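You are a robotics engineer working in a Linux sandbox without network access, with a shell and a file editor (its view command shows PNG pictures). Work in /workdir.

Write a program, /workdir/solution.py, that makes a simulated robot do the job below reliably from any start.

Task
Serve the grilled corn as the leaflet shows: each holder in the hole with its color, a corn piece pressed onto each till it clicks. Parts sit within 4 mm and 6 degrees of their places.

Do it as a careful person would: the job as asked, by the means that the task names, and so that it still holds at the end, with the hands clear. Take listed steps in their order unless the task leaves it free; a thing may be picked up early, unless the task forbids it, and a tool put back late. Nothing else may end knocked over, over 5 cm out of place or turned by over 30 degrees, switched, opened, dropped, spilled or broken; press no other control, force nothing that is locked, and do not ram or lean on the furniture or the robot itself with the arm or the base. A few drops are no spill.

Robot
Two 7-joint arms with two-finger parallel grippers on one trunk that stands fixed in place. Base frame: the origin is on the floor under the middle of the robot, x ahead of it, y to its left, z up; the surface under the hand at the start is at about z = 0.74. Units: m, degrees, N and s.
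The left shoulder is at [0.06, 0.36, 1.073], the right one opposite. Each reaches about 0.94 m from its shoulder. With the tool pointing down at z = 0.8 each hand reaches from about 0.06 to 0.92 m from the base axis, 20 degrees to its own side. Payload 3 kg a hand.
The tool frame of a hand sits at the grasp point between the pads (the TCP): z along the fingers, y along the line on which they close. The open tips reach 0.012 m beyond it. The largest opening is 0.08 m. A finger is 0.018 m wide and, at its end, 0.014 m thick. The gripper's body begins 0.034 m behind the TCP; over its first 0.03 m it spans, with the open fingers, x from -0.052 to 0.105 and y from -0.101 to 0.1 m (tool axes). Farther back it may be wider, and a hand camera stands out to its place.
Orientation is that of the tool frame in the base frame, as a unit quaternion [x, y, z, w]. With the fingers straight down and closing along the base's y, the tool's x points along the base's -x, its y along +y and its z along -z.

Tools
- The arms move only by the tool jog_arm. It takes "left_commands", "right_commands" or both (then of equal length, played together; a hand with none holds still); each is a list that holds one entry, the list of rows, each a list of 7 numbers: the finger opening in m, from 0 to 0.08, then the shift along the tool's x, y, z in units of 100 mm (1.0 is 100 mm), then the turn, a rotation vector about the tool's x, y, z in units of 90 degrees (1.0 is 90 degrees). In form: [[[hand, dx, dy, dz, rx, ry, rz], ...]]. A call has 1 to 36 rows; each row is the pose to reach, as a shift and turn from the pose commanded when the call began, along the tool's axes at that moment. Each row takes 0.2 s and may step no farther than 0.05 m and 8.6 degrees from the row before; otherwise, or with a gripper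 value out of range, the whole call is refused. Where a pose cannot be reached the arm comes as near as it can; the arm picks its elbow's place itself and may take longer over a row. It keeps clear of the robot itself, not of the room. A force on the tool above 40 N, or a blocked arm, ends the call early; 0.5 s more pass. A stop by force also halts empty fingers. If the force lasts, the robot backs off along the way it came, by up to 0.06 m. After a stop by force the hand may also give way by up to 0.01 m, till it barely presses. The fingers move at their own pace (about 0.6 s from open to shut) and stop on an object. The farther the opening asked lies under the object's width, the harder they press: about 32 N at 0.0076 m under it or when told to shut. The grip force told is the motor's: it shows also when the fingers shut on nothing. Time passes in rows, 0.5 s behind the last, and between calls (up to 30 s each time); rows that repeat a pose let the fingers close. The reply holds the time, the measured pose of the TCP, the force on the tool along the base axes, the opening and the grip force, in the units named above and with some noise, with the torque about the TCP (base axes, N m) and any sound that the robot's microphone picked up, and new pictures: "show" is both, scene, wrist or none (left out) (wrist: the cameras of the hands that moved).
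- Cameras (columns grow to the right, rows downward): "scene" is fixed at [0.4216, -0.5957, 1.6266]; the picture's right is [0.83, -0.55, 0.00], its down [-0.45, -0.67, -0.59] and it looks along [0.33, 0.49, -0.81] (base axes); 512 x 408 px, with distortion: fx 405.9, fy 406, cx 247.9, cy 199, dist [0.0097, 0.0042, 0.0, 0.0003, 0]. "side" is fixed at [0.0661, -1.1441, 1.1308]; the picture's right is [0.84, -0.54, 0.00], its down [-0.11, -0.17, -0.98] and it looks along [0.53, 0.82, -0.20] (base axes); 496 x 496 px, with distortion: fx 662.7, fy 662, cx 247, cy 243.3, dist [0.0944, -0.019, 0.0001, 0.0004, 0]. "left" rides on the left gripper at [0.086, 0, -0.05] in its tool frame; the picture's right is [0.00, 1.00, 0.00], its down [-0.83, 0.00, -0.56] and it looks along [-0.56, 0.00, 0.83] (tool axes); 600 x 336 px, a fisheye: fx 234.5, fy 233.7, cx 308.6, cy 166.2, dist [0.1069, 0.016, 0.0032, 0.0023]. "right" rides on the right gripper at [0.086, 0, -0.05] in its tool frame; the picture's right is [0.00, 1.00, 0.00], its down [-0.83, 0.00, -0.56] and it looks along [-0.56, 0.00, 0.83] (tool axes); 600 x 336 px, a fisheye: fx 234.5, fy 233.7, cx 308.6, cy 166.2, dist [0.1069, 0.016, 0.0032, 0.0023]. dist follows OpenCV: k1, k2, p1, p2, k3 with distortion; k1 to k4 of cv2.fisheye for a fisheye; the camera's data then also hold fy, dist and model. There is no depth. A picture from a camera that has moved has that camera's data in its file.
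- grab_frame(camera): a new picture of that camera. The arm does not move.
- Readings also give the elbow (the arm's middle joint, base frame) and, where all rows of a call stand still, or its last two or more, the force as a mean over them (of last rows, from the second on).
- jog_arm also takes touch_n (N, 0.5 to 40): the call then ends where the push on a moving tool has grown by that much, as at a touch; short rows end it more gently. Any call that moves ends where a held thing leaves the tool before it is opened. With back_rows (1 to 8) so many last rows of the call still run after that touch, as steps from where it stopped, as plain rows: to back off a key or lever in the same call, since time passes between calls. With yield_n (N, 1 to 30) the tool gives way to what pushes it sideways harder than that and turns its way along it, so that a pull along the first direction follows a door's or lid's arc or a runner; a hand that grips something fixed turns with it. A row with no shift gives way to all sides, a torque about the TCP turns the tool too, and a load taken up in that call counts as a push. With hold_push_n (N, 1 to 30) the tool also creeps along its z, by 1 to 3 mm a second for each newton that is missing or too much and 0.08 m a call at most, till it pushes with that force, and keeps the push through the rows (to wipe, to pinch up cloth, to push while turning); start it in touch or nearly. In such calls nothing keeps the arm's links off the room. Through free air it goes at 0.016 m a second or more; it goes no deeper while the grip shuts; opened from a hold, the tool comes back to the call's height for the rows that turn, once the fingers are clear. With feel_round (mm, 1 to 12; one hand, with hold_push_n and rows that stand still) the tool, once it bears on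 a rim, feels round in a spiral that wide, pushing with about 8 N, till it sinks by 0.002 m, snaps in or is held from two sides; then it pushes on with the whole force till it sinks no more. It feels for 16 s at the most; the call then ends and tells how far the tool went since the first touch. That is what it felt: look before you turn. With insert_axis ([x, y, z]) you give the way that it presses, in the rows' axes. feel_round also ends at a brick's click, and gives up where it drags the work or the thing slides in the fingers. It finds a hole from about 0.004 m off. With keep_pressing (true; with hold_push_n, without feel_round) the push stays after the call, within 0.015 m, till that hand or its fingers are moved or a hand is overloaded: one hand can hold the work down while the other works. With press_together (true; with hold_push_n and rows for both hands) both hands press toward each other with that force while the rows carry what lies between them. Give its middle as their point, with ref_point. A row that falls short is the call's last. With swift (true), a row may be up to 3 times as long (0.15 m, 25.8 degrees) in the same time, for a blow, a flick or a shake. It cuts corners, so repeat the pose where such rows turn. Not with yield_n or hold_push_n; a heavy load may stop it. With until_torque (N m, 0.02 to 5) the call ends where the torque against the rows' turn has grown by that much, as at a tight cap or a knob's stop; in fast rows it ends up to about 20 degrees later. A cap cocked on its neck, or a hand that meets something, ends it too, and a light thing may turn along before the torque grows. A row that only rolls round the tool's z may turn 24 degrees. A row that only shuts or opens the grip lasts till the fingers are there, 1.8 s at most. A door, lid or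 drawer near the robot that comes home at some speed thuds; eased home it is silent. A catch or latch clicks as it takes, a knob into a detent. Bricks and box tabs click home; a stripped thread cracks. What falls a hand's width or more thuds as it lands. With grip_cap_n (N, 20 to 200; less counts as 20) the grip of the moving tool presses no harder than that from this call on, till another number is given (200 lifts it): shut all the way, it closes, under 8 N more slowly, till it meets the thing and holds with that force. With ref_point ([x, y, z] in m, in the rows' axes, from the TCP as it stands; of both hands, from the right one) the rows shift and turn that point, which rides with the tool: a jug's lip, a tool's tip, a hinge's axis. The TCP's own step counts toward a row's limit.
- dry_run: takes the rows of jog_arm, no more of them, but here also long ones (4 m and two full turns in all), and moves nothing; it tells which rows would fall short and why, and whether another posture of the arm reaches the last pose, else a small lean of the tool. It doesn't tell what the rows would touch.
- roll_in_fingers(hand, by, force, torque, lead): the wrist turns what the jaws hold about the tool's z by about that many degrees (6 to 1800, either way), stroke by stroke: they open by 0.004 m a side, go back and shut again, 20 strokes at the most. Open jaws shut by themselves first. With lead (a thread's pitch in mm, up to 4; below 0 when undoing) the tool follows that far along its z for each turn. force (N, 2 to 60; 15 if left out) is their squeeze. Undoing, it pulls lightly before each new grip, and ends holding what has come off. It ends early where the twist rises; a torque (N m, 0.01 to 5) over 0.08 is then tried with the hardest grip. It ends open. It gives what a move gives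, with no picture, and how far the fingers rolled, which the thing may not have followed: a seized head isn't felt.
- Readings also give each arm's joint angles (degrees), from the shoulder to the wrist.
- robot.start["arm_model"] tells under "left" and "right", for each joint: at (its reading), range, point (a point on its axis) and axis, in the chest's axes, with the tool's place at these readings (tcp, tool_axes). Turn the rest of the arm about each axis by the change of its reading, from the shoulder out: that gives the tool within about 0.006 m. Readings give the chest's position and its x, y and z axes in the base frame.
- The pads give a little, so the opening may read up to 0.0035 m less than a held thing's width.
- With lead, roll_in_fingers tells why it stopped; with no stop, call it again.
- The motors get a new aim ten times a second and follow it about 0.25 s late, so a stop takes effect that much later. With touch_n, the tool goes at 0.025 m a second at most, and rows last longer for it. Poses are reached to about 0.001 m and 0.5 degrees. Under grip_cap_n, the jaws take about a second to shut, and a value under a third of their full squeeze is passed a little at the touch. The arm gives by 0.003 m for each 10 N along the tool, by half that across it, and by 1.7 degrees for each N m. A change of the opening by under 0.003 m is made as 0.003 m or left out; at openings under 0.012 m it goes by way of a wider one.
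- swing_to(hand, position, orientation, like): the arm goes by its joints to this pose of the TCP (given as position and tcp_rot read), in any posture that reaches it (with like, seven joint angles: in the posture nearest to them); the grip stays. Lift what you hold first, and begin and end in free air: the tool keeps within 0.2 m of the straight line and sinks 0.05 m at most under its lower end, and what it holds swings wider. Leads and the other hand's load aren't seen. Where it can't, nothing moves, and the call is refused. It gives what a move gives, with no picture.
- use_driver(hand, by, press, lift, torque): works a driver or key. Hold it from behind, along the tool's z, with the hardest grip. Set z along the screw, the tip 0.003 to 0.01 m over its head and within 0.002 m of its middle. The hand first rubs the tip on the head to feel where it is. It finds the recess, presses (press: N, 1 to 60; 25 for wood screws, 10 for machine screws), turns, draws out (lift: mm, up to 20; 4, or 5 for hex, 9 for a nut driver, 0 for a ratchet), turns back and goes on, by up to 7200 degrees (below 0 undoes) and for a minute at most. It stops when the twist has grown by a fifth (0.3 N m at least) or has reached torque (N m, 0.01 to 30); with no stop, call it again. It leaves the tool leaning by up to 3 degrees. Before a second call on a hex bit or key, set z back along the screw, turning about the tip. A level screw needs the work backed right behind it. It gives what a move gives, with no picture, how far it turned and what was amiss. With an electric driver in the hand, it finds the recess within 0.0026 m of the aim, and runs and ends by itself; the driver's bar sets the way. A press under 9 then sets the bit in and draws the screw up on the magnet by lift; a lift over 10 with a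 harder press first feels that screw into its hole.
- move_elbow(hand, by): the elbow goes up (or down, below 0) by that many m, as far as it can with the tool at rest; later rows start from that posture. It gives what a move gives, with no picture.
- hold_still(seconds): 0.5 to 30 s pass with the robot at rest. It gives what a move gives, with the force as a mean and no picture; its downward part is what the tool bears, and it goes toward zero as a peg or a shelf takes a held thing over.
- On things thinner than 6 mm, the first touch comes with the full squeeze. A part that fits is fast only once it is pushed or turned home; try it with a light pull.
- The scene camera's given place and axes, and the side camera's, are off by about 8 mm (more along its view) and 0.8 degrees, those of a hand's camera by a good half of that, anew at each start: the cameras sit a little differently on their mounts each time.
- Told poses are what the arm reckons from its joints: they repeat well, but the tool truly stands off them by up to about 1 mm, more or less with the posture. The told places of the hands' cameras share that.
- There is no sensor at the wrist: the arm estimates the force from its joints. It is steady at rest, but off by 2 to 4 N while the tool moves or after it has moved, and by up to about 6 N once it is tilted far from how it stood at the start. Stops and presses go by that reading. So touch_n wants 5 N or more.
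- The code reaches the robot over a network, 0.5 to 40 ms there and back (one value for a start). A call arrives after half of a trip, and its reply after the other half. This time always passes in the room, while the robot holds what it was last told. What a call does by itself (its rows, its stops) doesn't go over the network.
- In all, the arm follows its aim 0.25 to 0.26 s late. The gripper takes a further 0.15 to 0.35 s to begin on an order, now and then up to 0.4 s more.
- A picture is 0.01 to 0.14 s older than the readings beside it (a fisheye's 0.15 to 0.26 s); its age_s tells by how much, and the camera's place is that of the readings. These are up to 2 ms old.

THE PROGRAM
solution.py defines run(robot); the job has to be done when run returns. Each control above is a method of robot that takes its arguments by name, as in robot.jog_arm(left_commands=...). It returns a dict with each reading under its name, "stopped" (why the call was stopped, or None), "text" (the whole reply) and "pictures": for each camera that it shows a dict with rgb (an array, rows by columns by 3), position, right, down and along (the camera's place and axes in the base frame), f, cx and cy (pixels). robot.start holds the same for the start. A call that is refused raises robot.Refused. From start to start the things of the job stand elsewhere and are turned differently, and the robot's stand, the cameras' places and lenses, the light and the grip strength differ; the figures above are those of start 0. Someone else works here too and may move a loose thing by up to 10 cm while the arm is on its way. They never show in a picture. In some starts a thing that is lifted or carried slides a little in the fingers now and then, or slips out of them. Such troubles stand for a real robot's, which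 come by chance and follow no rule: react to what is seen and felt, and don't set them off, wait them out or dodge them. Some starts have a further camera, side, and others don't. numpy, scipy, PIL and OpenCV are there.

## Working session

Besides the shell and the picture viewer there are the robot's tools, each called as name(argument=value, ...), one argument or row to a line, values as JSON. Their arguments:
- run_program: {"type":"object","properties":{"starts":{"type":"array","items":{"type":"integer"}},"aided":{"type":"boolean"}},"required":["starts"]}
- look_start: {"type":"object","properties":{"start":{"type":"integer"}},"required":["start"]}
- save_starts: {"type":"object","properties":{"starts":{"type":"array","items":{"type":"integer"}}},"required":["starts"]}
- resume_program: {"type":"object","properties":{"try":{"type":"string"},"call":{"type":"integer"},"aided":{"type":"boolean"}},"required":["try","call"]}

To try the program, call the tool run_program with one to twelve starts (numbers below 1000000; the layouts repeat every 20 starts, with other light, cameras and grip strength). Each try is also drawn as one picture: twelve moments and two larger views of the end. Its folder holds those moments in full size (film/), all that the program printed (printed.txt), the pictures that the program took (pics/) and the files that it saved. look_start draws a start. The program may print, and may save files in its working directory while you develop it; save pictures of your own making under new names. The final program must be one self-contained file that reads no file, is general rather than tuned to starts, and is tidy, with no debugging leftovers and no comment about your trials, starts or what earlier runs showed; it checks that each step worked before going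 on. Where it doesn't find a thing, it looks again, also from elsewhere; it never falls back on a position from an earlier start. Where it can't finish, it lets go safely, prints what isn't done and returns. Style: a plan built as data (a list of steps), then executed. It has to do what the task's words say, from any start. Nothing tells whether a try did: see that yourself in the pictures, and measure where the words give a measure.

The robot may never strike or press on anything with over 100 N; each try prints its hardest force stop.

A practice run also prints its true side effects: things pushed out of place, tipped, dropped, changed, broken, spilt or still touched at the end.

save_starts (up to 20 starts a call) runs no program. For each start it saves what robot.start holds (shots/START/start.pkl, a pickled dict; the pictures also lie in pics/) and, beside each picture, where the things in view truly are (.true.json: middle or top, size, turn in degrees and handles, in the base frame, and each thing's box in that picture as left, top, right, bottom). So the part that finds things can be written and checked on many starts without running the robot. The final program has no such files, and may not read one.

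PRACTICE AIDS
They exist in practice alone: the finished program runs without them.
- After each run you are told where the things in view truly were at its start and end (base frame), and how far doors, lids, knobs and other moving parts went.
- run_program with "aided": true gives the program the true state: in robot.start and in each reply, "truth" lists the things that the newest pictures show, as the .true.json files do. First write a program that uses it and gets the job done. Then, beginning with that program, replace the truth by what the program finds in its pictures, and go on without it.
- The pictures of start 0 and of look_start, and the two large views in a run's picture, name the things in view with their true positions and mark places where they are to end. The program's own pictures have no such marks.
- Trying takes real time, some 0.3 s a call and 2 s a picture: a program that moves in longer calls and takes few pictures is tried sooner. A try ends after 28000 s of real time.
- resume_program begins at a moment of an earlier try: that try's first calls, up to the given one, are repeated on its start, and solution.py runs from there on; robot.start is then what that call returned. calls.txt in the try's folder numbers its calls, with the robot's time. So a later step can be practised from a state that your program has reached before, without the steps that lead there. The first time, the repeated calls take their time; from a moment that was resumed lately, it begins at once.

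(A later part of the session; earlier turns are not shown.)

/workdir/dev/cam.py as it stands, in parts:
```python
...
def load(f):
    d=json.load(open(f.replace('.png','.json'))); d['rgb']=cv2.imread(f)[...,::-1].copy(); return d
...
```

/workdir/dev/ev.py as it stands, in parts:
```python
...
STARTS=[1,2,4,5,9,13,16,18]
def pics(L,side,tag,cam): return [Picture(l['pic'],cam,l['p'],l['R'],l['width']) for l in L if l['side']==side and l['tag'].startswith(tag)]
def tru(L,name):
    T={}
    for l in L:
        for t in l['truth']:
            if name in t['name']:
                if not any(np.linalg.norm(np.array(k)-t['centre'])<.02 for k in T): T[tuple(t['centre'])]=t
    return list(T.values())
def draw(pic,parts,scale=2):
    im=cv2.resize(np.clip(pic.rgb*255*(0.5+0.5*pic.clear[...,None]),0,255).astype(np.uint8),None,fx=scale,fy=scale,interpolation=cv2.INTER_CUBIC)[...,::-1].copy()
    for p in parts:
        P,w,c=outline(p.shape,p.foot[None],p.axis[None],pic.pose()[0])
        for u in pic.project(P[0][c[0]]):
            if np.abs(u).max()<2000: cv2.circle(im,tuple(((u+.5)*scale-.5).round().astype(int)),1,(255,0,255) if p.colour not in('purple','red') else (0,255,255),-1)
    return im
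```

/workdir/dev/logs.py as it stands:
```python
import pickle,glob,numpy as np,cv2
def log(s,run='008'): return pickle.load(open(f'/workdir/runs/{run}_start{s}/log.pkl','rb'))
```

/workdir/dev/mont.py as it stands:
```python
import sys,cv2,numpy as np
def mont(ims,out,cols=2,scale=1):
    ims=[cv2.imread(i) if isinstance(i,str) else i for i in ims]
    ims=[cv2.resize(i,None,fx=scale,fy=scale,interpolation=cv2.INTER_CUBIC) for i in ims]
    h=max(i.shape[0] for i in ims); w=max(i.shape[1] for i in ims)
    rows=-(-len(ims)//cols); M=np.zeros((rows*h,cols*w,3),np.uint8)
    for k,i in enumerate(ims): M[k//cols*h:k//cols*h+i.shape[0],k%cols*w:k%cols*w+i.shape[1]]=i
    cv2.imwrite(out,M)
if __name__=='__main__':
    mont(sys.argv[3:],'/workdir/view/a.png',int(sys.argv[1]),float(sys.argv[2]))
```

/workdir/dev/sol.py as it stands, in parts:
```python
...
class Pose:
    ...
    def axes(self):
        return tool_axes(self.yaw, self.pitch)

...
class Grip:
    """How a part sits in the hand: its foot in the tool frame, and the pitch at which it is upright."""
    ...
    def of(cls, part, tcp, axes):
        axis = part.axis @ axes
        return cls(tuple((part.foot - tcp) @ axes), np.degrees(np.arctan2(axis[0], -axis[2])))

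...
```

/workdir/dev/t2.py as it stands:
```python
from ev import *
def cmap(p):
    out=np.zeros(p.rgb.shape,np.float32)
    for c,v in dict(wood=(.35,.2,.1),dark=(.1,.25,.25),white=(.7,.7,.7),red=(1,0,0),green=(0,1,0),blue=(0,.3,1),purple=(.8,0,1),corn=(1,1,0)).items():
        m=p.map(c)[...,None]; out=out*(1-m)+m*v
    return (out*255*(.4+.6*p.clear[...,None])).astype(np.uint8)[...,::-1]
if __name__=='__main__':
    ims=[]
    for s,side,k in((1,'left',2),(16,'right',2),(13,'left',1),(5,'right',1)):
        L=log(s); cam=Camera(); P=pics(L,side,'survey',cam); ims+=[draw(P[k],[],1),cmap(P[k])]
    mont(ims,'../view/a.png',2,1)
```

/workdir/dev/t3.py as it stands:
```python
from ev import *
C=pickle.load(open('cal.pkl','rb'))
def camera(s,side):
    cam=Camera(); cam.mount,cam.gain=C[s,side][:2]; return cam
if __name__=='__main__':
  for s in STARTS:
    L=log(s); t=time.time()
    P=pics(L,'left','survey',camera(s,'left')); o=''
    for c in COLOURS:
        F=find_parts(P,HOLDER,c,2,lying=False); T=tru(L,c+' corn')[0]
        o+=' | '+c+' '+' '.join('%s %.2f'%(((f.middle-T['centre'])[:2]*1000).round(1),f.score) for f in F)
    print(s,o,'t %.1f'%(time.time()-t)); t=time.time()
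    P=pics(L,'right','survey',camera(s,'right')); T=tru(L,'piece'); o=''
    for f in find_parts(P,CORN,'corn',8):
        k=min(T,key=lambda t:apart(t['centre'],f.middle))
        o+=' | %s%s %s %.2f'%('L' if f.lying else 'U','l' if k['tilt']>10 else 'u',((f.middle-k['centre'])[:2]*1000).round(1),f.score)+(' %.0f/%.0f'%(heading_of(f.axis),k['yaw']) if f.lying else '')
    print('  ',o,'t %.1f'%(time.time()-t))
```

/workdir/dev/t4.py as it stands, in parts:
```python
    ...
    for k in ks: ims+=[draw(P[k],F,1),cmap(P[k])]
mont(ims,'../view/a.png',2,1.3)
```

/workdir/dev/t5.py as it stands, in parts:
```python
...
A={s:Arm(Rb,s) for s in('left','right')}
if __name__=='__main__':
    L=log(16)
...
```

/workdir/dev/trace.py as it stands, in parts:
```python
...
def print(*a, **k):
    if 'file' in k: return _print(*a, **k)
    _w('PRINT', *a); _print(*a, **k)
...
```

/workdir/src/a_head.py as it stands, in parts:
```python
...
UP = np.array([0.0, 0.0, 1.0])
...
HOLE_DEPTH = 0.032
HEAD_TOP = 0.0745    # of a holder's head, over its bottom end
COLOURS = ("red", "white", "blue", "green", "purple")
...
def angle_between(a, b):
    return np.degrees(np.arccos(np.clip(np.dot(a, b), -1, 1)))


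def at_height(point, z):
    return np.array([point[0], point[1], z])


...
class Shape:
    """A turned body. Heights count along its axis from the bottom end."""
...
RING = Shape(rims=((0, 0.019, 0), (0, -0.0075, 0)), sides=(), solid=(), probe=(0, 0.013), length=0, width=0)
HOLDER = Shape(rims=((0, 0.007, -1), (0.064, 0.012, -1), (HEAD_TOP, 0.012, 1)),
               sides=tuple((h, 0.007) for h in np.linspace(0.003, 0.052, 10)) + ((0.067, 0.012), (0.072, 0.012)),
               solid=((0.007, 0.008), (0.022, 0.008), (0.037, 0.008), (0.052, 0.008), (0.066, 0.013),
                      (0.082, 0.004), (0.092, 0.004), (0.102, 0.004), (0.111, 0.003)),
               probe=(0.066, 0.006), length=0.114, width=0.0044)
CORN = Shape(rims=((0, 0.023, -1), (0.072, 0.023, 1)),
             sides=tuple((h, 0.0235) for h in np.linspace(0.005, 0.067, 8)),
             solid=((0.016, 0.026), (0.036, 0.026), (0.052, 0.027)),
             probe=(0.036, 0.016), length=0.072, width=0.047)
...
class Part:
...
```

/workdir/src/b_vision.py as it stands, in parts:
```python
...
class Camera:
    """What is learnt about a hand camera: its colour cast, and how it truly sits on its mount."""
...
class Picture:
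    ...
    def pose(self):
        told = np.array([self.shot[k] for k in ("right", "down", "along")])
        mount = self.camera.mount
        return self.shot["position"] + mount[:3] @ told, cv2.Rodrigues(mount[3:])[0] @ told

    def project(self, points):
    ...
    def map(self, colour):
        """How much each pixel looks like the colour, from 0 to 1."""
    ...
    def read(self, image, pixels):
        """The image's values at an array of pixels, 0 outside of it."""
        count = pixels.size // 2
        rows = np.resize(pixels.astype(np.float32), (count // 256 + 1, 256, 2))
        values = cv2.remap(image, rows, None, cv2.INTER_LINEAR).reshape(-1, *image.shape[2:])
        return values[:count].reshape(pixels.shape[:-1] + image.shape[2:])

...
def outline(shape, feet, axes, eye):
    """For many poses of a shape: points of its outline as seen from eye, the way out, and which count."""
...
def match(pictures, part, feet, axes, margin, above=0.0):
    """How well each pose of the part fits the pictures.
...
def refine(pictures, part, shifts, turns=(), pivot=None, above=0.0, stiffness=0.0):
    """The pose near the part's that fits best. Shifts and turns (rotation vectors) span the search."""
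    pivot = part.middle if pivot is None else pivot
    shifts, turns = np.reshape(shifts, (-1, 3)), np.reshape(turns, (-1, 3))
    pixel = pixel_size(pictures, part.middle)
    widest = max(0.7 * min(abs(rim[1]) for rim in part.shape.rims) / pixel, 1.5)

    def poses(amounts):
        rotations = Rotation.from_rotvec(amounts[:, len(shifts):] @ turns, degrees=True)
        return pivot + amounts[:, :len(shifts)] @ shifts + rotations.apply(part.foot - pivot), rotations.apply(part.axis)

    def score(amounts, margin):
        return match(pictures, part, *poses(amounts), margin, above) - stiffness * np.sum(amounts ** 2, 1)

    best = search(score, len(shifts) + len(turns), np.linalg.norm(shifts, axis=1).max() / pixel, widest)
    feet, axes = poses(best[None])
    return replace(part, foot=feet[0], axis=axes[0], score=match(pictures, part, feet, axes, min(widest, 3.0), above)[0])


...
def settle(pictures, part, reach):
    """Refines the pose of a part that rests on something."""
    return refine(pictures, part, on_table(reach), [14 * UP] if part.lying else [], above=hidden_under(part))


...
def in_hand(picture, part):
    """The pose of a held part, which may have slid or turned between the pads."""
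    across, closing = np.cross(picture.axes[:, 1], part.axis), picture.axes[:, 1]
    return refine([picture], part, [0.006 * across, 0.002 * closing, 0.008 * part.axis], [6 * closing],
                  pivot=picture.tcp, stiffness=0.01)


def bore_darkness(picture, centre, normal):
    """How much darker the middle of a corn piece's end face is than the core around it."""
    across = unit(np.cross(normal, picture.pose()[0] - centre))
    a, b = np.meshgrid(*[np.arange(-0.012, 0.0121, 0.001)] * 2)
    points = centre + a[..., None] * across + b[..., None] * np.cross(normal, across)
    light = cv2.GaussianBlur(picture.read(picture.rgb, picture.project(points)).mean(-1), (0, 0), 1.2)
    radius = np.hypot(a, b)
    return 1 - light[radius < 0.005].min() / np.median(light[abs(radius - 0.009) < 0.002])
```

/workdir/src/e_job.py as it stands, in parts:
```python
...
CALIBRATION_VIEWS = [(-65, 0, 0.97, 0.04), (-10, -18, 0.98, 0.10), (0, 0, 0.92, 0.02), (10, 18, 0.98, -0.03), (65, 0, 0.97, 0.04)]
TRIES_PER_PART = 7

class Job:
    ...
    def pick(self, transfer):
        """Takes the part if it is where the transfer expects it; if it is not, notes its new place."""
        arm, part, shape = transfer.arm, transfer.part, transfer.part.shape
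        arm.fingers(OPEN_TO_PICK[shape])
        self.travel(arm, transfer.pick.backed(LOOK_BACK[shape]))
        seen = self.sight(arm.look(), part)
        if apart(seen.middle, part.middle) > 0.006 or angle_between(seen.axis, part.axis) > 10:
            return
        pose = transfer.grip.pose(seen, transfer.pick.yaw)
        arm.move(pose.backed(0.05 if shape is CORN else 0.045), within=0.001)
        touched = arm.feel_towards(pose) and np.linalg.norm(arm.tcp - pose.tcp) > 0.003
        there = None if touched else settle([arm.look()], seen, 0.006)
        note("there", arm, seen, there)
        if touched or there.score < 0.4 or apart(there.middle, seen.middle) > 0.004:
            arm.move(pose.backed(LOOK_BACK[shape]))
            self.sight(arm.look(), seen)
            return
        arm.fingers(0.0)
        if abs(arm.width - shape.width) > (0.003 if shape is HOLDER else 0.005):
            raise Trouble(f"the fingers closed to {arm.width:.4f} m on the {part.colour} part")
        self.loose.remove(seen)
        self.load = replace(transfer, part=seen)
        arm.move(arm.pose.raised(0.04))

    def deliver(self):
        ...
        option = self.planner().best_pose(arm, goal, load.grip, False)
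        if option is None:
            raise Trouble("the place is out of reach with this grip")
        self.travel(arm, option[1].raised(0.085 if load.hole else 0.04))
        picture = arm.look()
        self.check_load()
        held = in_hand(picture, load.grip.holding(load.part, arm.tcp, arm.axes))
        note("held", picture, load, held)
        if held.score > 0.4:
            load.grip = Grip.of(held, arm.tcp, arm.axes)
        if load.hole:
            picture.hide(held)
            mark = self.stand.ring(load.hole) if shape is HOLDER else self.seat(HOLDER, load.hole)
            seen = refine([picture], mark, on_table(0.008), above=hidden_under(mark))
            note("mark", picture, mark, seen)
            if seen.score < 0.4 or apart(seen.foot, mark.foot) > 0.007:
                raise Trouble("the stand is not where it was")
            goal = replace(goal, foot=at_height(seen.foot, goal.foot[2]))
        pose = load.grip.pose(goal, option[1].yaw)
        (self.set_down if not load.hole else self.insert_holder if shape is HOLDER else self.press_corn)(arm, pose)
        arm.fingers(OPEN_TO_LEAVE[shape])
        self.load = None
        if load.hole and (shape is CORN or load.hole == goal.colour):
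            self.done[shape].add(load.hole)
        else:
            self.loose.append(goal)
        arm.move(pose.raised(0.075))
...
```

```bash
cd /workdir; head -70 runs/009_start16/trace.txt | cut -c1-220; tail -2 runs/009_start16/trace.txt
```

```text
   33 #20 cal left misfit 0.13 [-1.9 -0.6  3.4] [599.   -9.4 787.1] -1.8 True
   63 #37 cal right misfit 0.13 [ 1.7  5.3 -6.8] [598.7  -9.3 787.1] -2.3 True
   63 #37 stock [598.7  -9.3 787.1] -2.3 
            red@[593.  329.2 801. ] sc 0.89 err [-1.   0.2  0. ] tilt 0/0 
            white@[738.2 240.6 801. ] sc 0.81 err [-0.8  0.6  0. ] tilt 0/0 
            blue@[622.2 212.9 801. ] sc 0.89 err [0.2 0.9 0. ] tilt 0/0 
            green@[709.8 357.3 801. ] sc 0.89 err [-1.2  0.3  0. ] tilt 0/0 
            purple@[666.2 284.9 801. ] sc 0.86 err [ 0.2 -0.1  0. ] tilt 0/0 
            corn@[ 548.9 -387.2  765.5] L107 sc 0.96 err [ 0.9 -0.2 -2.5] tilt 90/90 
            corn@[ 589.  -258.7  778. ] sc 0.87 err [ 2.  -1.7 -2. ] tilt 0/0 
            corn@[ 718.8 -276.4  778. ] sc 0.79 err [ 1.8 -0.4 -2. ] tilt 0/0 
            corn@[ 699.1 -408.   778. ] sc 0.70 err [ 1.1 -1.  -2. ] tilt 0/0 
            corn@[ 643.  -332.2  778. ] sc 0.69 err [ 1.  -0.2 -2. ] tilt 0/0
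   63 #37 TRANSFER left purple lean 0 pick yaw -7 pitch 0 -> purple [719.7  10.9 812.1] 
   92 #41   sight purple@[664.2 284.8 801. ] sc 0.81 err [-1.8 -0.2  0. ] tilt 0/0 shift [-2.  -0.1  0. ]
   96 #44   there purple@[664.6 284.8 801. ] sc 0.38 err [-1.4 -0.2  0. ] tilt 0/0 [0.4 0.  0. ]
   98 #46   sight purple@[664.5 284.6 801. ] sc 0.80 err [-1.5 -0.4  0. ] tilt 0/0 shift [ 0.3 -0.1  0. ]
   98 #46 TRANSFER left purple lean 0 pick yaw -7 pitch 0 -> purple [719.7  10.9 812.1] 
  100 #48   sight purple@[664.8 284.5 801. ] sc 0.82 err [-1.2 -0.5  0. ] tilt 0/0 shift [ 0.3 -0.2  0. ]
  105 #53   there purple@[664.1 284.6 801. ] sc 0.39 err [-1.9 -0.4  0. ] tilt 0/0 [-0.7  0.1  0. ]
  107 #55   sight purple@[664.4 284.3 801. ] sc 0.81 err [-1.6 -0.7  0. ] tilt 0/0 shift [-0.3 -0.1  0. ]
  107 #55 TRANSFER left purple lean 0 pick yaw -7 pitch 0 -> purple [719.7  10.9 812.1] 
  109 #57   sight purple@[664.5 284.4 801. ] sc 0.81 err [-1.5 -0.6  0. ] tilt 0/0 shift [0.1 0.1 0. ]
  113 #60   there purple@[663.9 284.6 801. ] sc 0.37 err [-2.1 -0.4  0. ] tilt 0/0 [-0.6  0.2  0. ]
  115 #62   sight purple@[664.3 284.6 801. ] sc 0.82 err [-1.7 -0.4  0. ] tilt 0/0 shift [-0.3  0.2  0. ]
  115 #62 TRANSFER left purple lean 0 pick yaw -7 pitch 0 -> purple [719.7  10.9 812.1] 
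  117 #64   sight purple@[664.5 284.6 801. ] sc 0.81 err [-1.5 -0.4  0. ] tilt 0/0 shift [0.2 0.  0. ]
  121 #67   there purple@[664.8 284.6 801. ] sc 0.35 err [-1.2 -0.4  0. ] tilt 0/0 [0.3 0.  0. ]
  123 #69   sight purple@[664.4 284.6 801. ] sc 0.81 err [-1.6 -0.4  0. ] tilt 0/0 shift [-0.1 -0.   0. ]
  123 #69 TRANSFER left purple lean 0 pick yaw -7 pitch 0 -> purple [719.7  10.9 812.1] 
  124 #71   sight purple@[664.7 284.7 801. ] sc 0.81 err [-1.3 -0.3  0. ] tilt 0/0 shift [0.3 0.1 0. ]
  129 #75   there purple@[664.  284.5 801. ] sc 0.38 err [-2.  -0.5  0. ] tilt 0/0 [-0.7 -0.1  0. ]
  131 #77   sight purple@[664.4 284.6 801. ] sc 0.80 err [-1.6 -0.4  0. ] tilt 0/0 shift [-0.3 -0.1  0. ]
  131 #77 TRANSFER left purple lean 0 pick yaw -7 pitch 0 -> purple [719.7  10.9 812.1] 
  133 #79   sight purple@[664.  284.9 801. ] sc 0.81 err [-2.  -0.1  0. ] tilt 0/0 shift [-0.4  0.3  0. ]
  137 #82   there purple@[663.7 284.7 801. ] sc 0.39 err [-2.3 -0.3  0. ] tilt 0/0 [-0.3 -0.1  0. ]
  139 #84   sight purple@[664.7 284.7 801. ] sc 0.80 err [-1.3 -0.3  0. ] tilt 0/0 shift [ 0.6 -0.2  0. ]
  139 #84 TRANSFER left purple lean 0 pick yaw -7 pitch 0 -> purple [719.7  10.9 812.1] 
  141 #86   sight purple@[664.5 284.6 801. ] sc 0.81 err [-1.5 -0.4  0. ] tilt 0/0 shift [-0.2 -0.   0. ]
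  145 #89   there purple@[663.9 284.7 801. ] sc 0.35 err [-2.1 -0.3  0. ] tilt 0/0 [-0.6  0.1  0. ]
  147 #91   sight purple@[664.5 284.9 801. ] sc 0.80 err [-1.5 -0.1  0. ] tilt 0/0 shift [-0.   0.2  0. ]
  147 #91 TRANSFER left purple lean 0 pick yaw -7 pitch 0 -> purple [719.7  10.9 812.1] 
  149 #93   sight purple@[664.1 285.  801. ] sc 0.81 err [-1.9 -0.   0. ] tilt 0/0 shift [-0.4  0.1  0. ]
  153 #96   there purple@[664.2 284.8 801. ] sc 0.40 err [-1.8 -0.2  0. ] tilt 0/0 [ 0.  -0.2  0. ]
  155 #98   sight purple@[664.4 284.8 801. ] sc 0.82 err [-1.6 -0.2  0. ] tilt 0/0 shift [ 0.3 -0.2  0. ]
  155 #98 TRANSFER left purple lean 0 pick yaw -7 pitch 0 -> purple [719.7  10.9 812.1] 
  157 #100   sight purple@[664.5 284.8 801. ] sc 0.81 err [-1.5 -0.2  0. ] tilt 0/0 shift [0. 0. 0.]
  161 #103   there purple@[663.9 284.4 801. ] sc 0.38 err [-2.1 -0.6  0. ] tilt 0/0 [-0.5 -0.4  0. ]
  163 #105   sight purple@[664.4 284.6 801. ] sc 0.81 err [-1.6 -0.4  0. ] tilt 0/0 shift [-0.1 -0.2  0. ]
  163 #105 TRANSFER left purple lean 0 pick yaw -7 pitch 0 -> purple [719.7  10.9 812.1] 
  165 #107   sight purple@[664.8 284.7 801. ] sc 0.81 err [-1.2 -0.3  0. ] tilt 0/0 shift [0.4 0.1 0. ]
  169 #111   there purple@[664.1 284.6 801. ] sc 0.40 err [-1.9 -0.4  0. ] tilt 0/0 [-0.6 -0.1  0. ]
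  171 #113   sight purple@[663.9 284.5 801. ] sc 0.83 err [-2.1 -0.5  0. ] tilt 0/0 shift [-0.9 -0.2  0. ]
  171 #113 TRANSFER left purple lean 0 pick yaw 8 pitch 0 -> purple [719.7  10.9 812.1] 
  174 #115   sight purple@[664.7 284.2 801. ] sc 0.81 err [-1.3 -0.8  0. ] tilt 0/0 shift [ 0.8 -0.3  0. ]
  178 #118   there purple@[664.  284.2 801. ] sc 0.45 err [-2.  -0.8  0. ] tilt 0/0 [-0.7  0.   0. ]
  186 #124   held purple@[726.3   6.6 891.5] sc 0.87 err [ 5.3 -2.4 -6.5] tilt 0/5 dfoot [-12.6  -0.2   5.3] dlean 4.9 w 0.0044 yaw -28
  186 #124   mark purple@[719.9  10.5 787.1] sc 1.00 err [ 0.1 -1.3  0.1] shift [ 0.3 -0.3  0. ]
  190 #128   insert [ 0.2  0.4 25.2] [-3.4, -0.5, -1.1] ()
  207 #129   feel [ 5.2 -2.4 -7.1] [-2.3, -0.3, 0.7] ()
  210 #131 TRANSFER left green lean 0 pick yaw -0 pitch 0 -> green [657.7 -36.7 812.1] 
  214 #134   sight green@[709.  356.5 801. ] sc 0.80 err [-2.  -0.5  0. ] tilt 0/0 shift [-0.8 -0.8  0. ]
  218 #137   there green@[708.7 356.9 801. ] sc 0.33 err [-2.3 -0.1  0. ] tilt 0/0 [-0.3  0.3  0. ]
  220 #139   sight green@[708.9 356.7 801. ] sc 0.80 err [-2.1 -0.3  0. ] tilt 0/0 shift [-0.2  0.1  0. ]
  220 #139 TRANSFER left green lean 0 pick yaw -0 pitch 0 -> green [657.7 -36.7 812.1] 
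  222 #141   sight green@[708.9 356.7 801. ] sc 0.80 err [-2.1 -0.3  0. ] tilt 0/0 shift [0.1 0.1 0. ]
  226 #144   there green@[708.8 356.9 801. ] sc 0.32 err [-2.2 -0.1  0. ] tilt 0/0 [-0.1  0.2  0. ]
  228 #146   sight green@[709.1 356.7 801. ] sc 0.80 err [-1.9 -0.3  0. ] tilt 0/0 shift [ 0.2 -0.   0. ]
  228 #146 TRANSFER left green lean 0 pick yaw -0 pitch 0 -> green [657.7 -36.7 812.1] 
  230 #148   sight green@[709.  356.7 801. ] sc 0.80 err [-2.  -0.3  0. ] tilt 0/0 shift [-0.1  0.   0. ]
 1603 #925 PRINT done: {'holders': 2, 'corn': 0}
 1603 #925 cpu 189
```

```bash
cd /workdir/dev; ls ../runs/009_start16/pics | head -30 | tr '\n' ' '; cat > rv.py <<'E'
from ev import *
def runlog(run):
    d=glob.glob(f'/workdir/runs/*{run}')[-1] if not os.path.isdir('/workdir/runs/'+run) else '/workdir/runs/'+run
    L=pickle.load(open(d+'/log.pkl','rb'))
    for r in L: r['dir']=d
    return {r['n']:r for r in L}
def pic(r):
    cam=Camera(); cam.mount,cam.gain=r['mount'],r['gain']
    shot=dict(r['shot'],rgb=cv2.imread(f"{r['dir']}/pics/{r['n']:03d}_{r['side']}.png")[...,::-1].copy())
    return Picture(shot,cam,r['p'],r['R'],r['width'])
def parts(r,last=True):
    out=[]
    for tag,P in r['notes']:
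        for c,ring,col,foot,axis,sc in (P[-1:] if last else P): out.append(Part(CORN if c else RING if ring else HOLDER,col,foot,axis,sc))
    return out
def truepart(r,col):
    t=[t for t in r['truth'] if col+' corn' in t['name']][0]; return Part(HOLDER,col,np.array(t['centre'])-.057*UP,UP)
if __name__=='__main__':
    L=runlog(sys.argv[1]); sc=float(sys.argv[3]); ims=[]
    for n in sys.argv[4:]:
        r=L[int(n)]; im=draw(pic(r),parts(r),sc); cv2.putText(im,n,(5,20),0,.7,(255,255,255),2); ims.append(im)
    mont(ims,'../view/a.png',int(sys.argv[2]),1)
E
python3 - <<'E'
from rv import *
L=runlog('009_start16'); ims=[]
for n in (41,44,124):
    r=L[n]; p=pic(r); ims.append(draw(p,[truepart(r,'purple')],4)[200:1300,950:1500])
mont(ims,'../view/a.png',3,1)
E
```

```text
000_left.json 000_left.png 000_right.json 000_right.png 000_scene.json 000_scene.png 000_side.json 000_side.png 006_left.json 006_left.png 008_left.json 008_left.png 012_left.json 012_left.png 015_left.json 015_left.png 017_left.json 017_left.png 020_left.json 020_left.png 022_left.json 022_left.png 025_left.json 025_left.png 029_right.json 029_right.png 031_right.json 031_right.png 034_right.json 034_right.png [ WARN:0@1.762] global loadsave.cpp:275 findDecoder imread_('/workdir/runs/009_start16/pics/041_left.png'): can't open/read file: check file path/integrity
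Traceback (most recent call last):
  File "<stdin>", line 4, in <module>
  File "/workdir/dev/rv.py", line 9, in pic
    shot=dict(r['shot'],rgb=cv2.imread(f"{r['dir']}/pics/{r['n']:03d}_{r['side']}.png")[...,::-1].copy())
                            ~~~~~~~~~~~~~~~~~~~~~~~~~~~~~~~~~~~~~~~~~~~~~~~~~~~~~~~~~~~^^^^^^^^^^
TypeError: 'NoneType' object is not subscriptable
```

View /workdir/view/a.png

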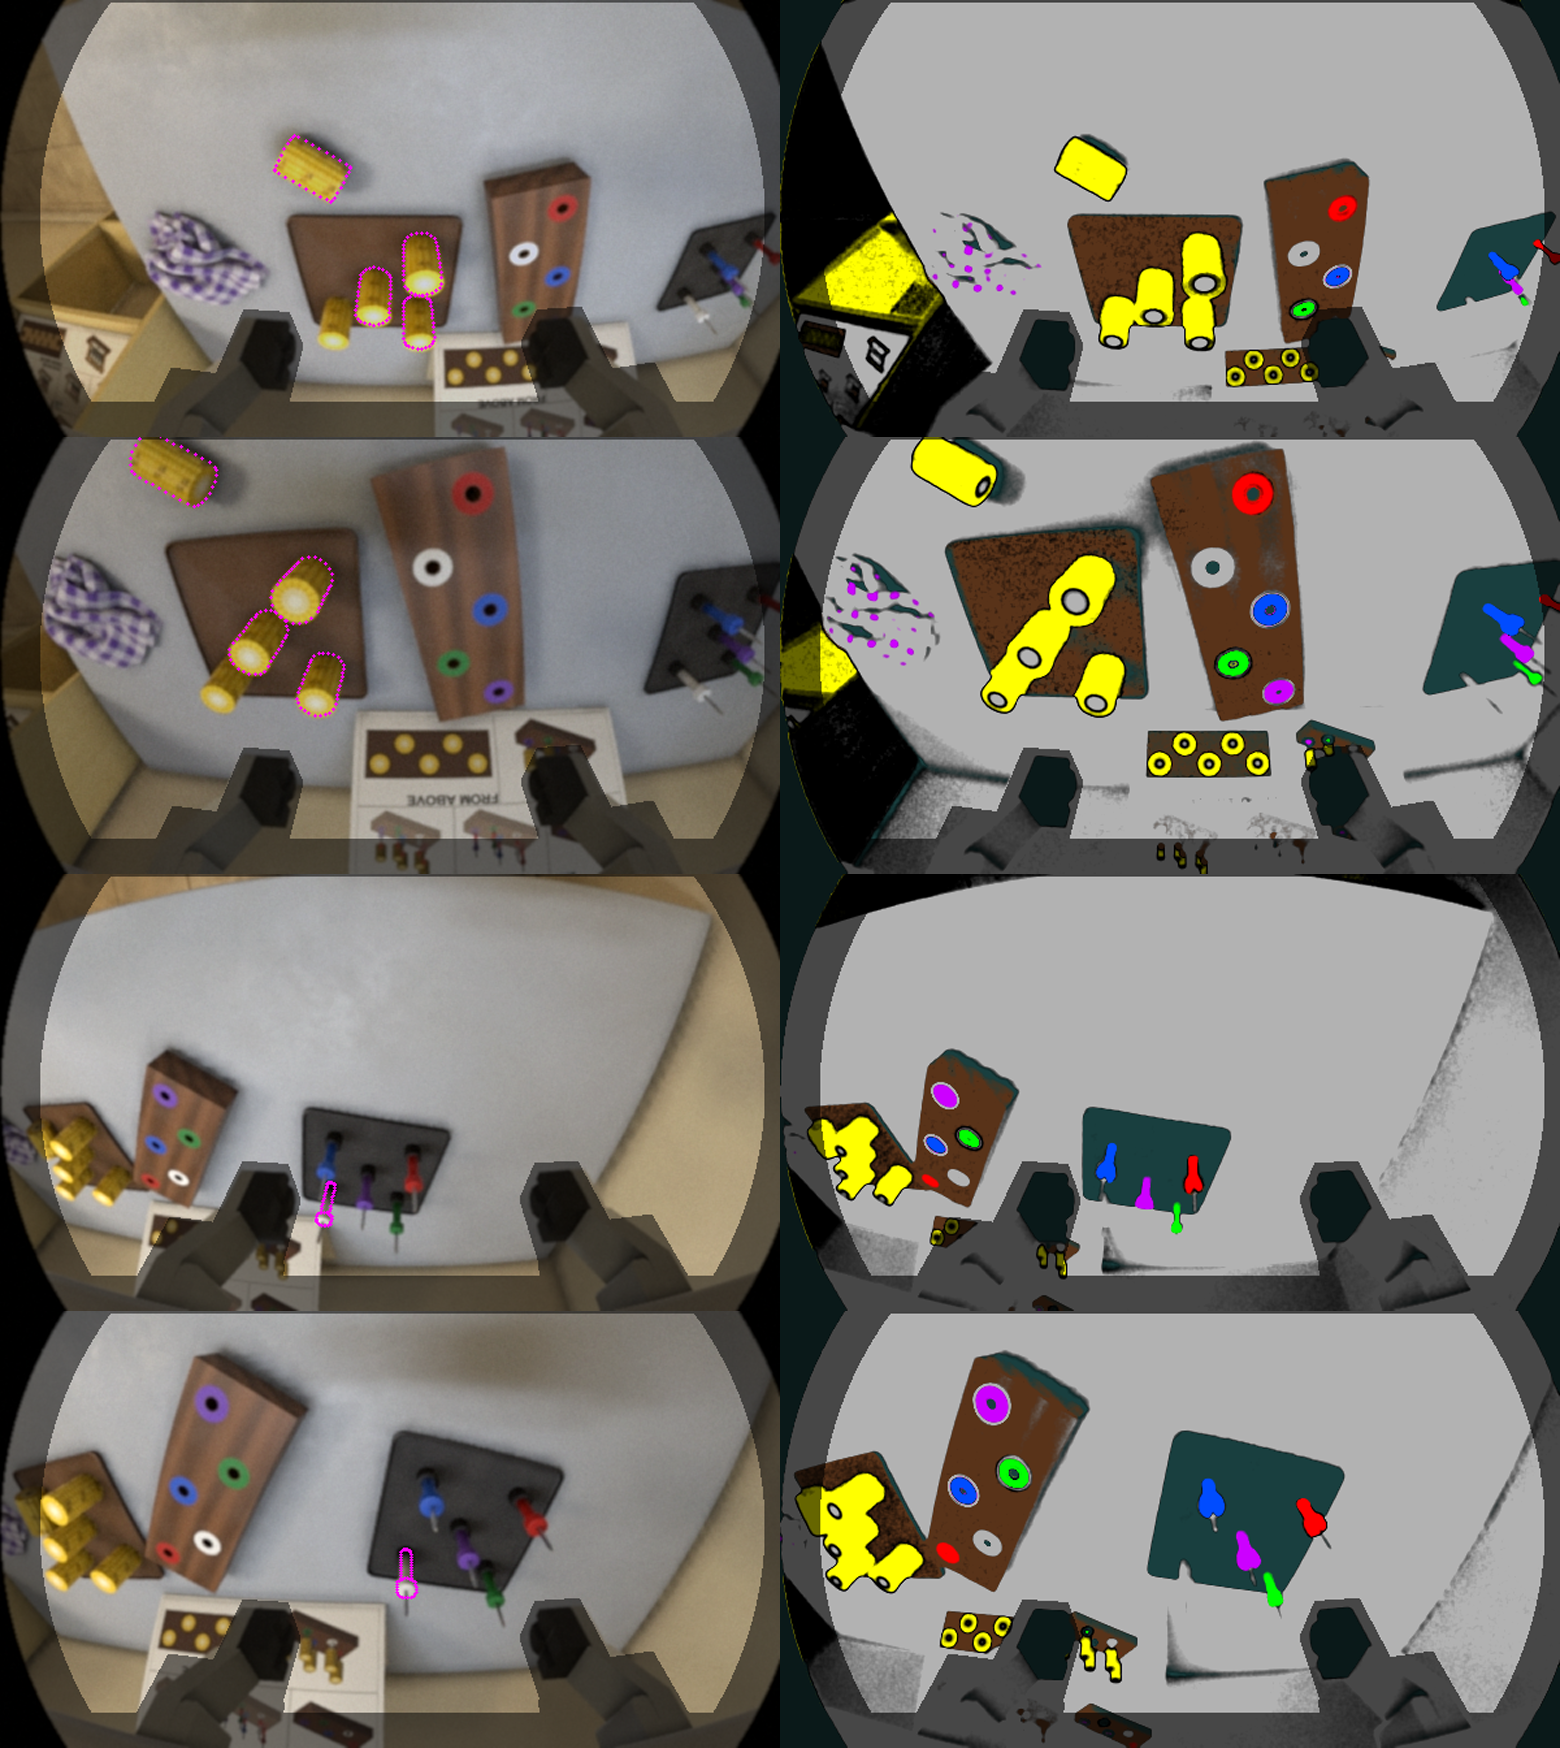

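```bash
cd /workdir/dev; python3 - <<'E'
s=open('rv.py').read()
s=s.replace("    for r in L: r['dir']=d\n","    F=sorted([f for f in glob.glob(d+'/pics/*.png') if not os.path.basename(f).startswith('000')],key=lambda f:int(os.path.basename(f).split('_')[0]))\n    for r,f in zip(L,F): r['file']=f\n")
s=s.replace('''f"{r['dir']}/pics/{r['n']:03d}_{r['side']}.png"''',"r['file']")
open('rv.py','w').write(s)
E
rm ../view/a.png; python3 - <<'E'
from rv import *
L=runlog('009_start16'); ims=[]
for n in (41,44,124):
    r=L[n]; print(r['file']); p=pic(r); ims.append(draw(p,[truepart(r,'purple')],4)[300:1200,1000:1450])
mont(ims,'../view/a.png',3,1)
E
```

```text
/workdir/runs/009_start16/pics/052_left.png
/workdir/runs/009_start16/pics/055_left.png
/workdir/runs/009_start16/pics/147_left.png
```

View /workdir/view/a.png

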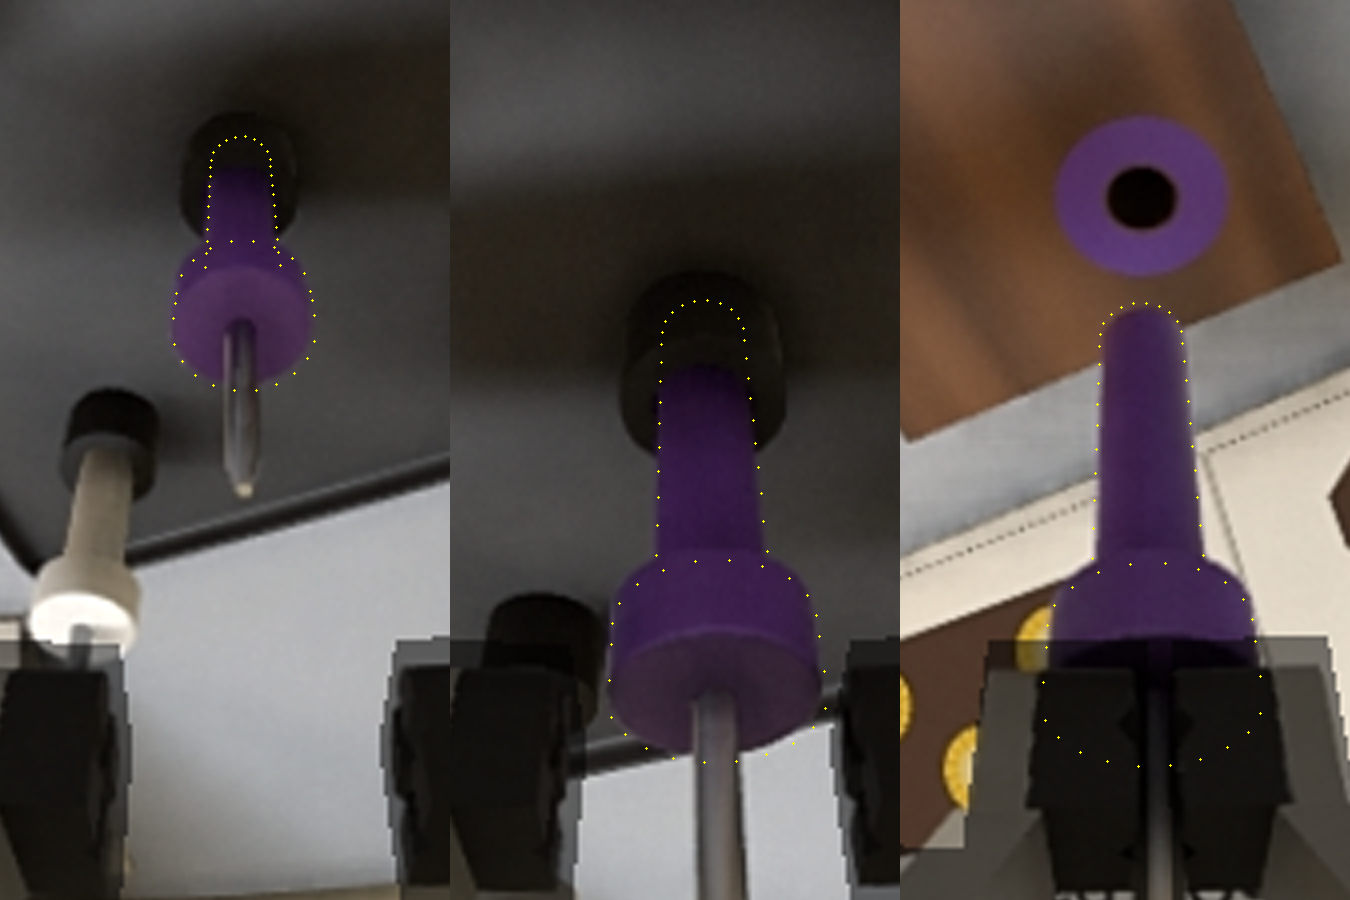

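```bash
cd /workdir/dev; python3 - <<'E'
from rv import *
from t2 import cmap
L=runlog('009_start16')
# edge offsets per outline point at the true pose
import collections
def offsets(p,part,shape,above):
    P,w,c=outline(shape,part.foot[None],part.axis[None],p.pose()[0]); P,w,c=P[0],w[0],c[0]
    t=np.arange(-.003,.00301,.0001)
    px=p.project(P[:,None]+t[:,None]*w[:,None]); rgb=p.read(cv2.GaussianBlur(p.rgb,(0,0),.5),px)
    g=np.linalg.norm(rgb[:,6:]-rgb[:,:-6],axis=-1); k=g.argmax(1)
    ok=c&(P[:,2]>above)&(p.read(p.clear,px).min(1)>.9)&(g.max(1)>.05)
    return np.where(ok,t[3:-3][k]*1000,np.nan)
import warnings; warnings.simplefilter('ignore')
for tag in ('sight','there','held'):
    for col in ('purple','green','red','white','blue'):
        R=[r for r in L.values() if r['notes'] and r['notes'][0][0]==tag and r['notes'][0][1][-1][2]==col][:6]
        if tag=='held': R=R[:1]
        if not R: continue
        O=np.nanmedian([offsets(pic(r),truepart(r,col),HOLDER,.765) for r in R],0)
        f=lambda a:' '.join('%4.1f'%x for x in a if x==x)
        print(tag,col,len(R)); print('   tip',f(np.roll(O[:20],10)),'| hb',f(np.roll(O[20:40],10)),'| ht',f(O[40:60])); print('   side sum/2',f((O[60:72]+O[72:84])/2))
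p=pic(L[44]); print(p.map('purple')[180:250:6,295:325:2])
E
```

```text
sight purple 6
   tip  | hb  0.2  2.4  2.7  1.0  1.0  0.4 | ht -0.3 -2.0 -1.2 -1.4
   side sum/2  0.1  0.1  1.4  0.6
sight green 6
   tip  | hb -1.2  1.1  0.8  0.2 | ht -0.0 -0.8 -1.4 -1.4  0.6 -1.6 -1.5 -1.4 -0.7
   side sum/2  0.3  0.3 -0.1  0.2
sight red 1
   tip  | hb -0.4 -0.8  0.4  1.0  2.3  0.9  0.8 -0.1 | ht -0.3 -0.5 -0.7 -0.9 -1.4 -1.2 -1.6 -1.2
   side sum/2 -0.3  0.1  0.1 -0.1 -0.1
sight white 1
   tip  | hb  0.3  0.7  1.2  1.9  1.8  1.0  0.7 -0.0 | ht -0.3 -0.7  1.2 -1.3 -1.4 -1.1 -1.2
   side sum/2 -0.3  0.0 -0.1  0.5  2.6  0.2  0.3
sight blue 6
   tip  | hb  0.3  0.7  2.7  2.5  0.9  0.2 -0.3 | ht -0.3 -0.8 -0.9 -1.0 -2.0 -1.2 -1.0 -0.8 -0.6
   side sum/2  0.5  1.5  0.2  0.0
held purple 1
   tip  0.4  0.1 -0.8 -1.2 -1.0 -1.0 -0.8 -0.6 | hb -0.0  1.0  1.3  1.8  1.5  1.2  2.7  2.7 | ht 
   side sum/2 -0.2 -0.2 -0.3 -0.2 -0.4 -0.1 -0.3 -0.2 -0.2 -0.1
held red 1
   tip -1.8 -1.5 -1.7 -1.7 -1.6 -1.6 -1.5 -1.2 -0.7  0.2 | hb -0.7 -0.2  0.5  0.8  1.2  0.9  0.4 -0.0 | ht 
   side sum/2 -0.7 -0.2 -0.6 -0.3 -0.5 -0.4 -0.1 -0.5 -0.6 -0.3
held white 1
   tip -0.3 -1.0 -1.0 -1.0 -1.4 -1.4 -1.0 -0.8 -0.4 -0.0 | hb -0.2  0.3  1.2  1.8  1.9  1.7  1.2  0.3 -0.2 | ht 
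   side sum/2  1.4 -0.1 -0.3 -0.1 -0.4 -0.1 -0.3 -0.2 -0.2 -0.1
[[0.   0.   0.   0.03 1.   1.   1.   1.   1.   1.   1.   1.   1.   1.   1.  ]
 [0.   0.   0.   0.61 1.   1.   1.   1.   1.   1.   1.   1.   1.   1.   1.  ]
 [0.   0.   0.   0.   1.   1.   1.   1.   1.   1.   1.   1.   1.   1.   1.  ]
 [0.   0.   0.   0.11 1.   1.   1.   1.   1.   1.   1.   1.   1.   1.   1.  ]
 [0.   0.   0.   0.31 1.   1.   1.   1.   1.   1.   1.   1.   1.   1.   1.  ]
 [0.   0.   0.   0.55 1.   1.   1.   1.   1.   1.   1.   1.   1.   1.   1.  ]
 [0.   0.   1.   1.   1.   1.   1.   1.   1.   1.   1.   1.   1.   1.   1.  ]
 [1.   1.   1.   1.   1.   1.   1.   1.   1.   1.   1.   1.   1.   1.   1.  ]
 [1.   1.   1.   1.   1.   1.   1.   1.   1.   1.   1.   1.   1.   1.   1.  ]
 [1.   1.   1.   1.   1.   1.   1.   1.   1.   1.   1.   1.   1.   1.   1.  ]
 [1.   0.7  0.38 0.34 0.31 0.25 0.27 0.35 0.51 0.39 0.44 0.52 0.57 0.39 0.26]
 [0.13 0.15 0.12 0.12 0.16 0.12 0.13 0.16 0.21 0.13 0.09 0.05 0.11 0.2  0.25]]
```

```bash
cd /workdir/src; python3 - <<'E'
s=open('a_head.py').read()
old=s[s.index('HOLDER = Shape('):s.index('               solid=((0.007')]
s=s.replace(old,'''HOLDER = Shape(rims=((0.0015, 0.0066, -1), (0.062, 0.012, -1), (0.072, 0.012, 1)),
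               sides=tuple((h, 0.0068) for h in np.linspace(0.004, 0.05, 10)) + ((0.065, 0.012), (0.069, 0.012)),
''')
s=s.replace("HEAD_TOP = 0.0745    # of a holder's head, over its bottom end","HEAD_TOP = 0.074    # where a corn piece sits on a holder, over the holder's bottom end")
open('a_head.py','w').write(s)
s=open('b_vision.py').read()
s=s.replace('''    return replace(part, foot=feet[0], axis=axes[0], score=match(pictures, part, feet, axes, min(widest, 3.0), above)[0])''','''    margin = min(widest, max(3.0, 0.0025 / pixel))
    return replace(part, foot=feet[0], axis=axes[0], score=match(pictures, part, feet, axes, margin, above)[0])''')
old=s[s.index("    return refine([picture], part, [0.006 * across"):s.index("def bore_darkness")]
s=s.replace(old,'''    sideways = 0.0025 if part.shape is HOLDER else 0.005
    return refine([picture], part, [sideways * across, 0.002 * closing, 0.008 * part.axis], [6 * closing],
                  pivot=picture.tcp, stiffness=0.04)


''')
open('b_vision.py','w').write(s)
s=open('e_job.py').read()
s=s.replace('''        self.load = replace(transfer, part=seen)
''','''        grip = Grip.of(there, arm.tcp, arm.axes)
        self.load = replace(transfer, part=seen, grip=replace(grip, foot=(grip.foot[0], 0.0, grip.foot[2])))
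''')
s=s.replace('''        if held.score > 0.4:
            load.grip = Grip.of(held, arm.tcp, arm.axes)
''','''        grip = Grip.of(held, arm.tcp, arm.axes) if held.score > 0.4 else load.grip
''').replace("pose = load.grip.pose(goal, option[1].yaw)","pose = grip.pose(goal, option[1].yaw)")
s=s.replace("TRIES_PER_PART = 7","TRIES_PER_PART = 2")
open('e_job.py','w').write(s)
E
cd ../dev; python3 - <<'E'
from rv import *
from t3 import camera
L=runlog('009_start16')
for tag in ('sight','there','held'):
    for col in COLOURS:
        R=[r for r in L.values() if r['notes'] and r['notes'][0][0]==tag and r['notes'][0][1][-1][2]==col][:1]
        for r in R:
            t=truepart(r,col); p=pic(r)
            if tag=='held':
                f=in_hand(p,replace(t,foot=t.foot+[.001,0,0]))
            else: f=settle([p],t,.012)
            print(tag,col,(f.foot-t.foot)*1000,'%.1f %.2f'%(angle_between(f.axis,UP),f.score))
for s in STARTS:
    Lg=log(s); o=''
    for col in('white','red','purple'):
        p=pics(Lg,'left','holder '+col,camera(s,'left')); t=Part(HOLDER,col,at_height(tru(Lg,col+' corn')[0]['centre'],.744),UP)
        f=settle(p,replace(t,foot=t.foot+[.005,-.004,0]),.012); o+=' %s %s %.2f'%(col,(f.foot-t.foot)[:2]*1000,f.score)
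    print(s,o)
E
```

```text
sight red [-0.18 -0.28  0.  ] 0.0 0.81
sight white [-0.6   0.07  0.  ] 0.0 0.81
sight blue [-0.08  0.13  0.  ] 0.0 0.81
sight green [-0.6  -0.21  0.  ] 0.0 0.80
sight purple [-0.68 -0.43  0.  ] 0.0 0.81
held red [ 5.89 -5.21 -2.6 ] 3.5 0.92
held white [ 0.37 -0.36 -0.89] 0.0 0.85
held purple [ 6.12 -2.85 -2.46] 3.4 0.94
1  white [ 0.26 -1.2 ] 0.77 red [ 1.26 -1.3 ] 0.75 purple [ 0.17 -1.35] 0.84
2  white [-0.8  -1.29] 0.70 red [-0.12 -1.5 ] 0.82 purple [-0.33 -1.54] 0.80
4  white [1.77 0.24] 0.75 red [-1.42  0.4 ] 0.63 purple [-0.42  0.82] 0.83
5  white [-0.72  0.02] 0.75 red [-0.17 -0.09] 0.79 purple [-0.9  -0.16] 0.81
9  white [2.03 0.62] 0.79 red [2.67 0.13] 0.84 purple [2.73 0.14] 0.84
13  white [-0.63 -1.51] 0.80 red [ 0.27 -1.56] 0.79 purple [-0.9  -1.59] 0.82
16  white [-1.38  0.3 ] 0.82 red [-1.33 -0.17] 0.80 purple [-0.54 -0.76] 0.81
18  white [-0.16  1.22] 0.78 red [0.36 1.27] 0.76 purple [-0.62  1.07] 0.84
```

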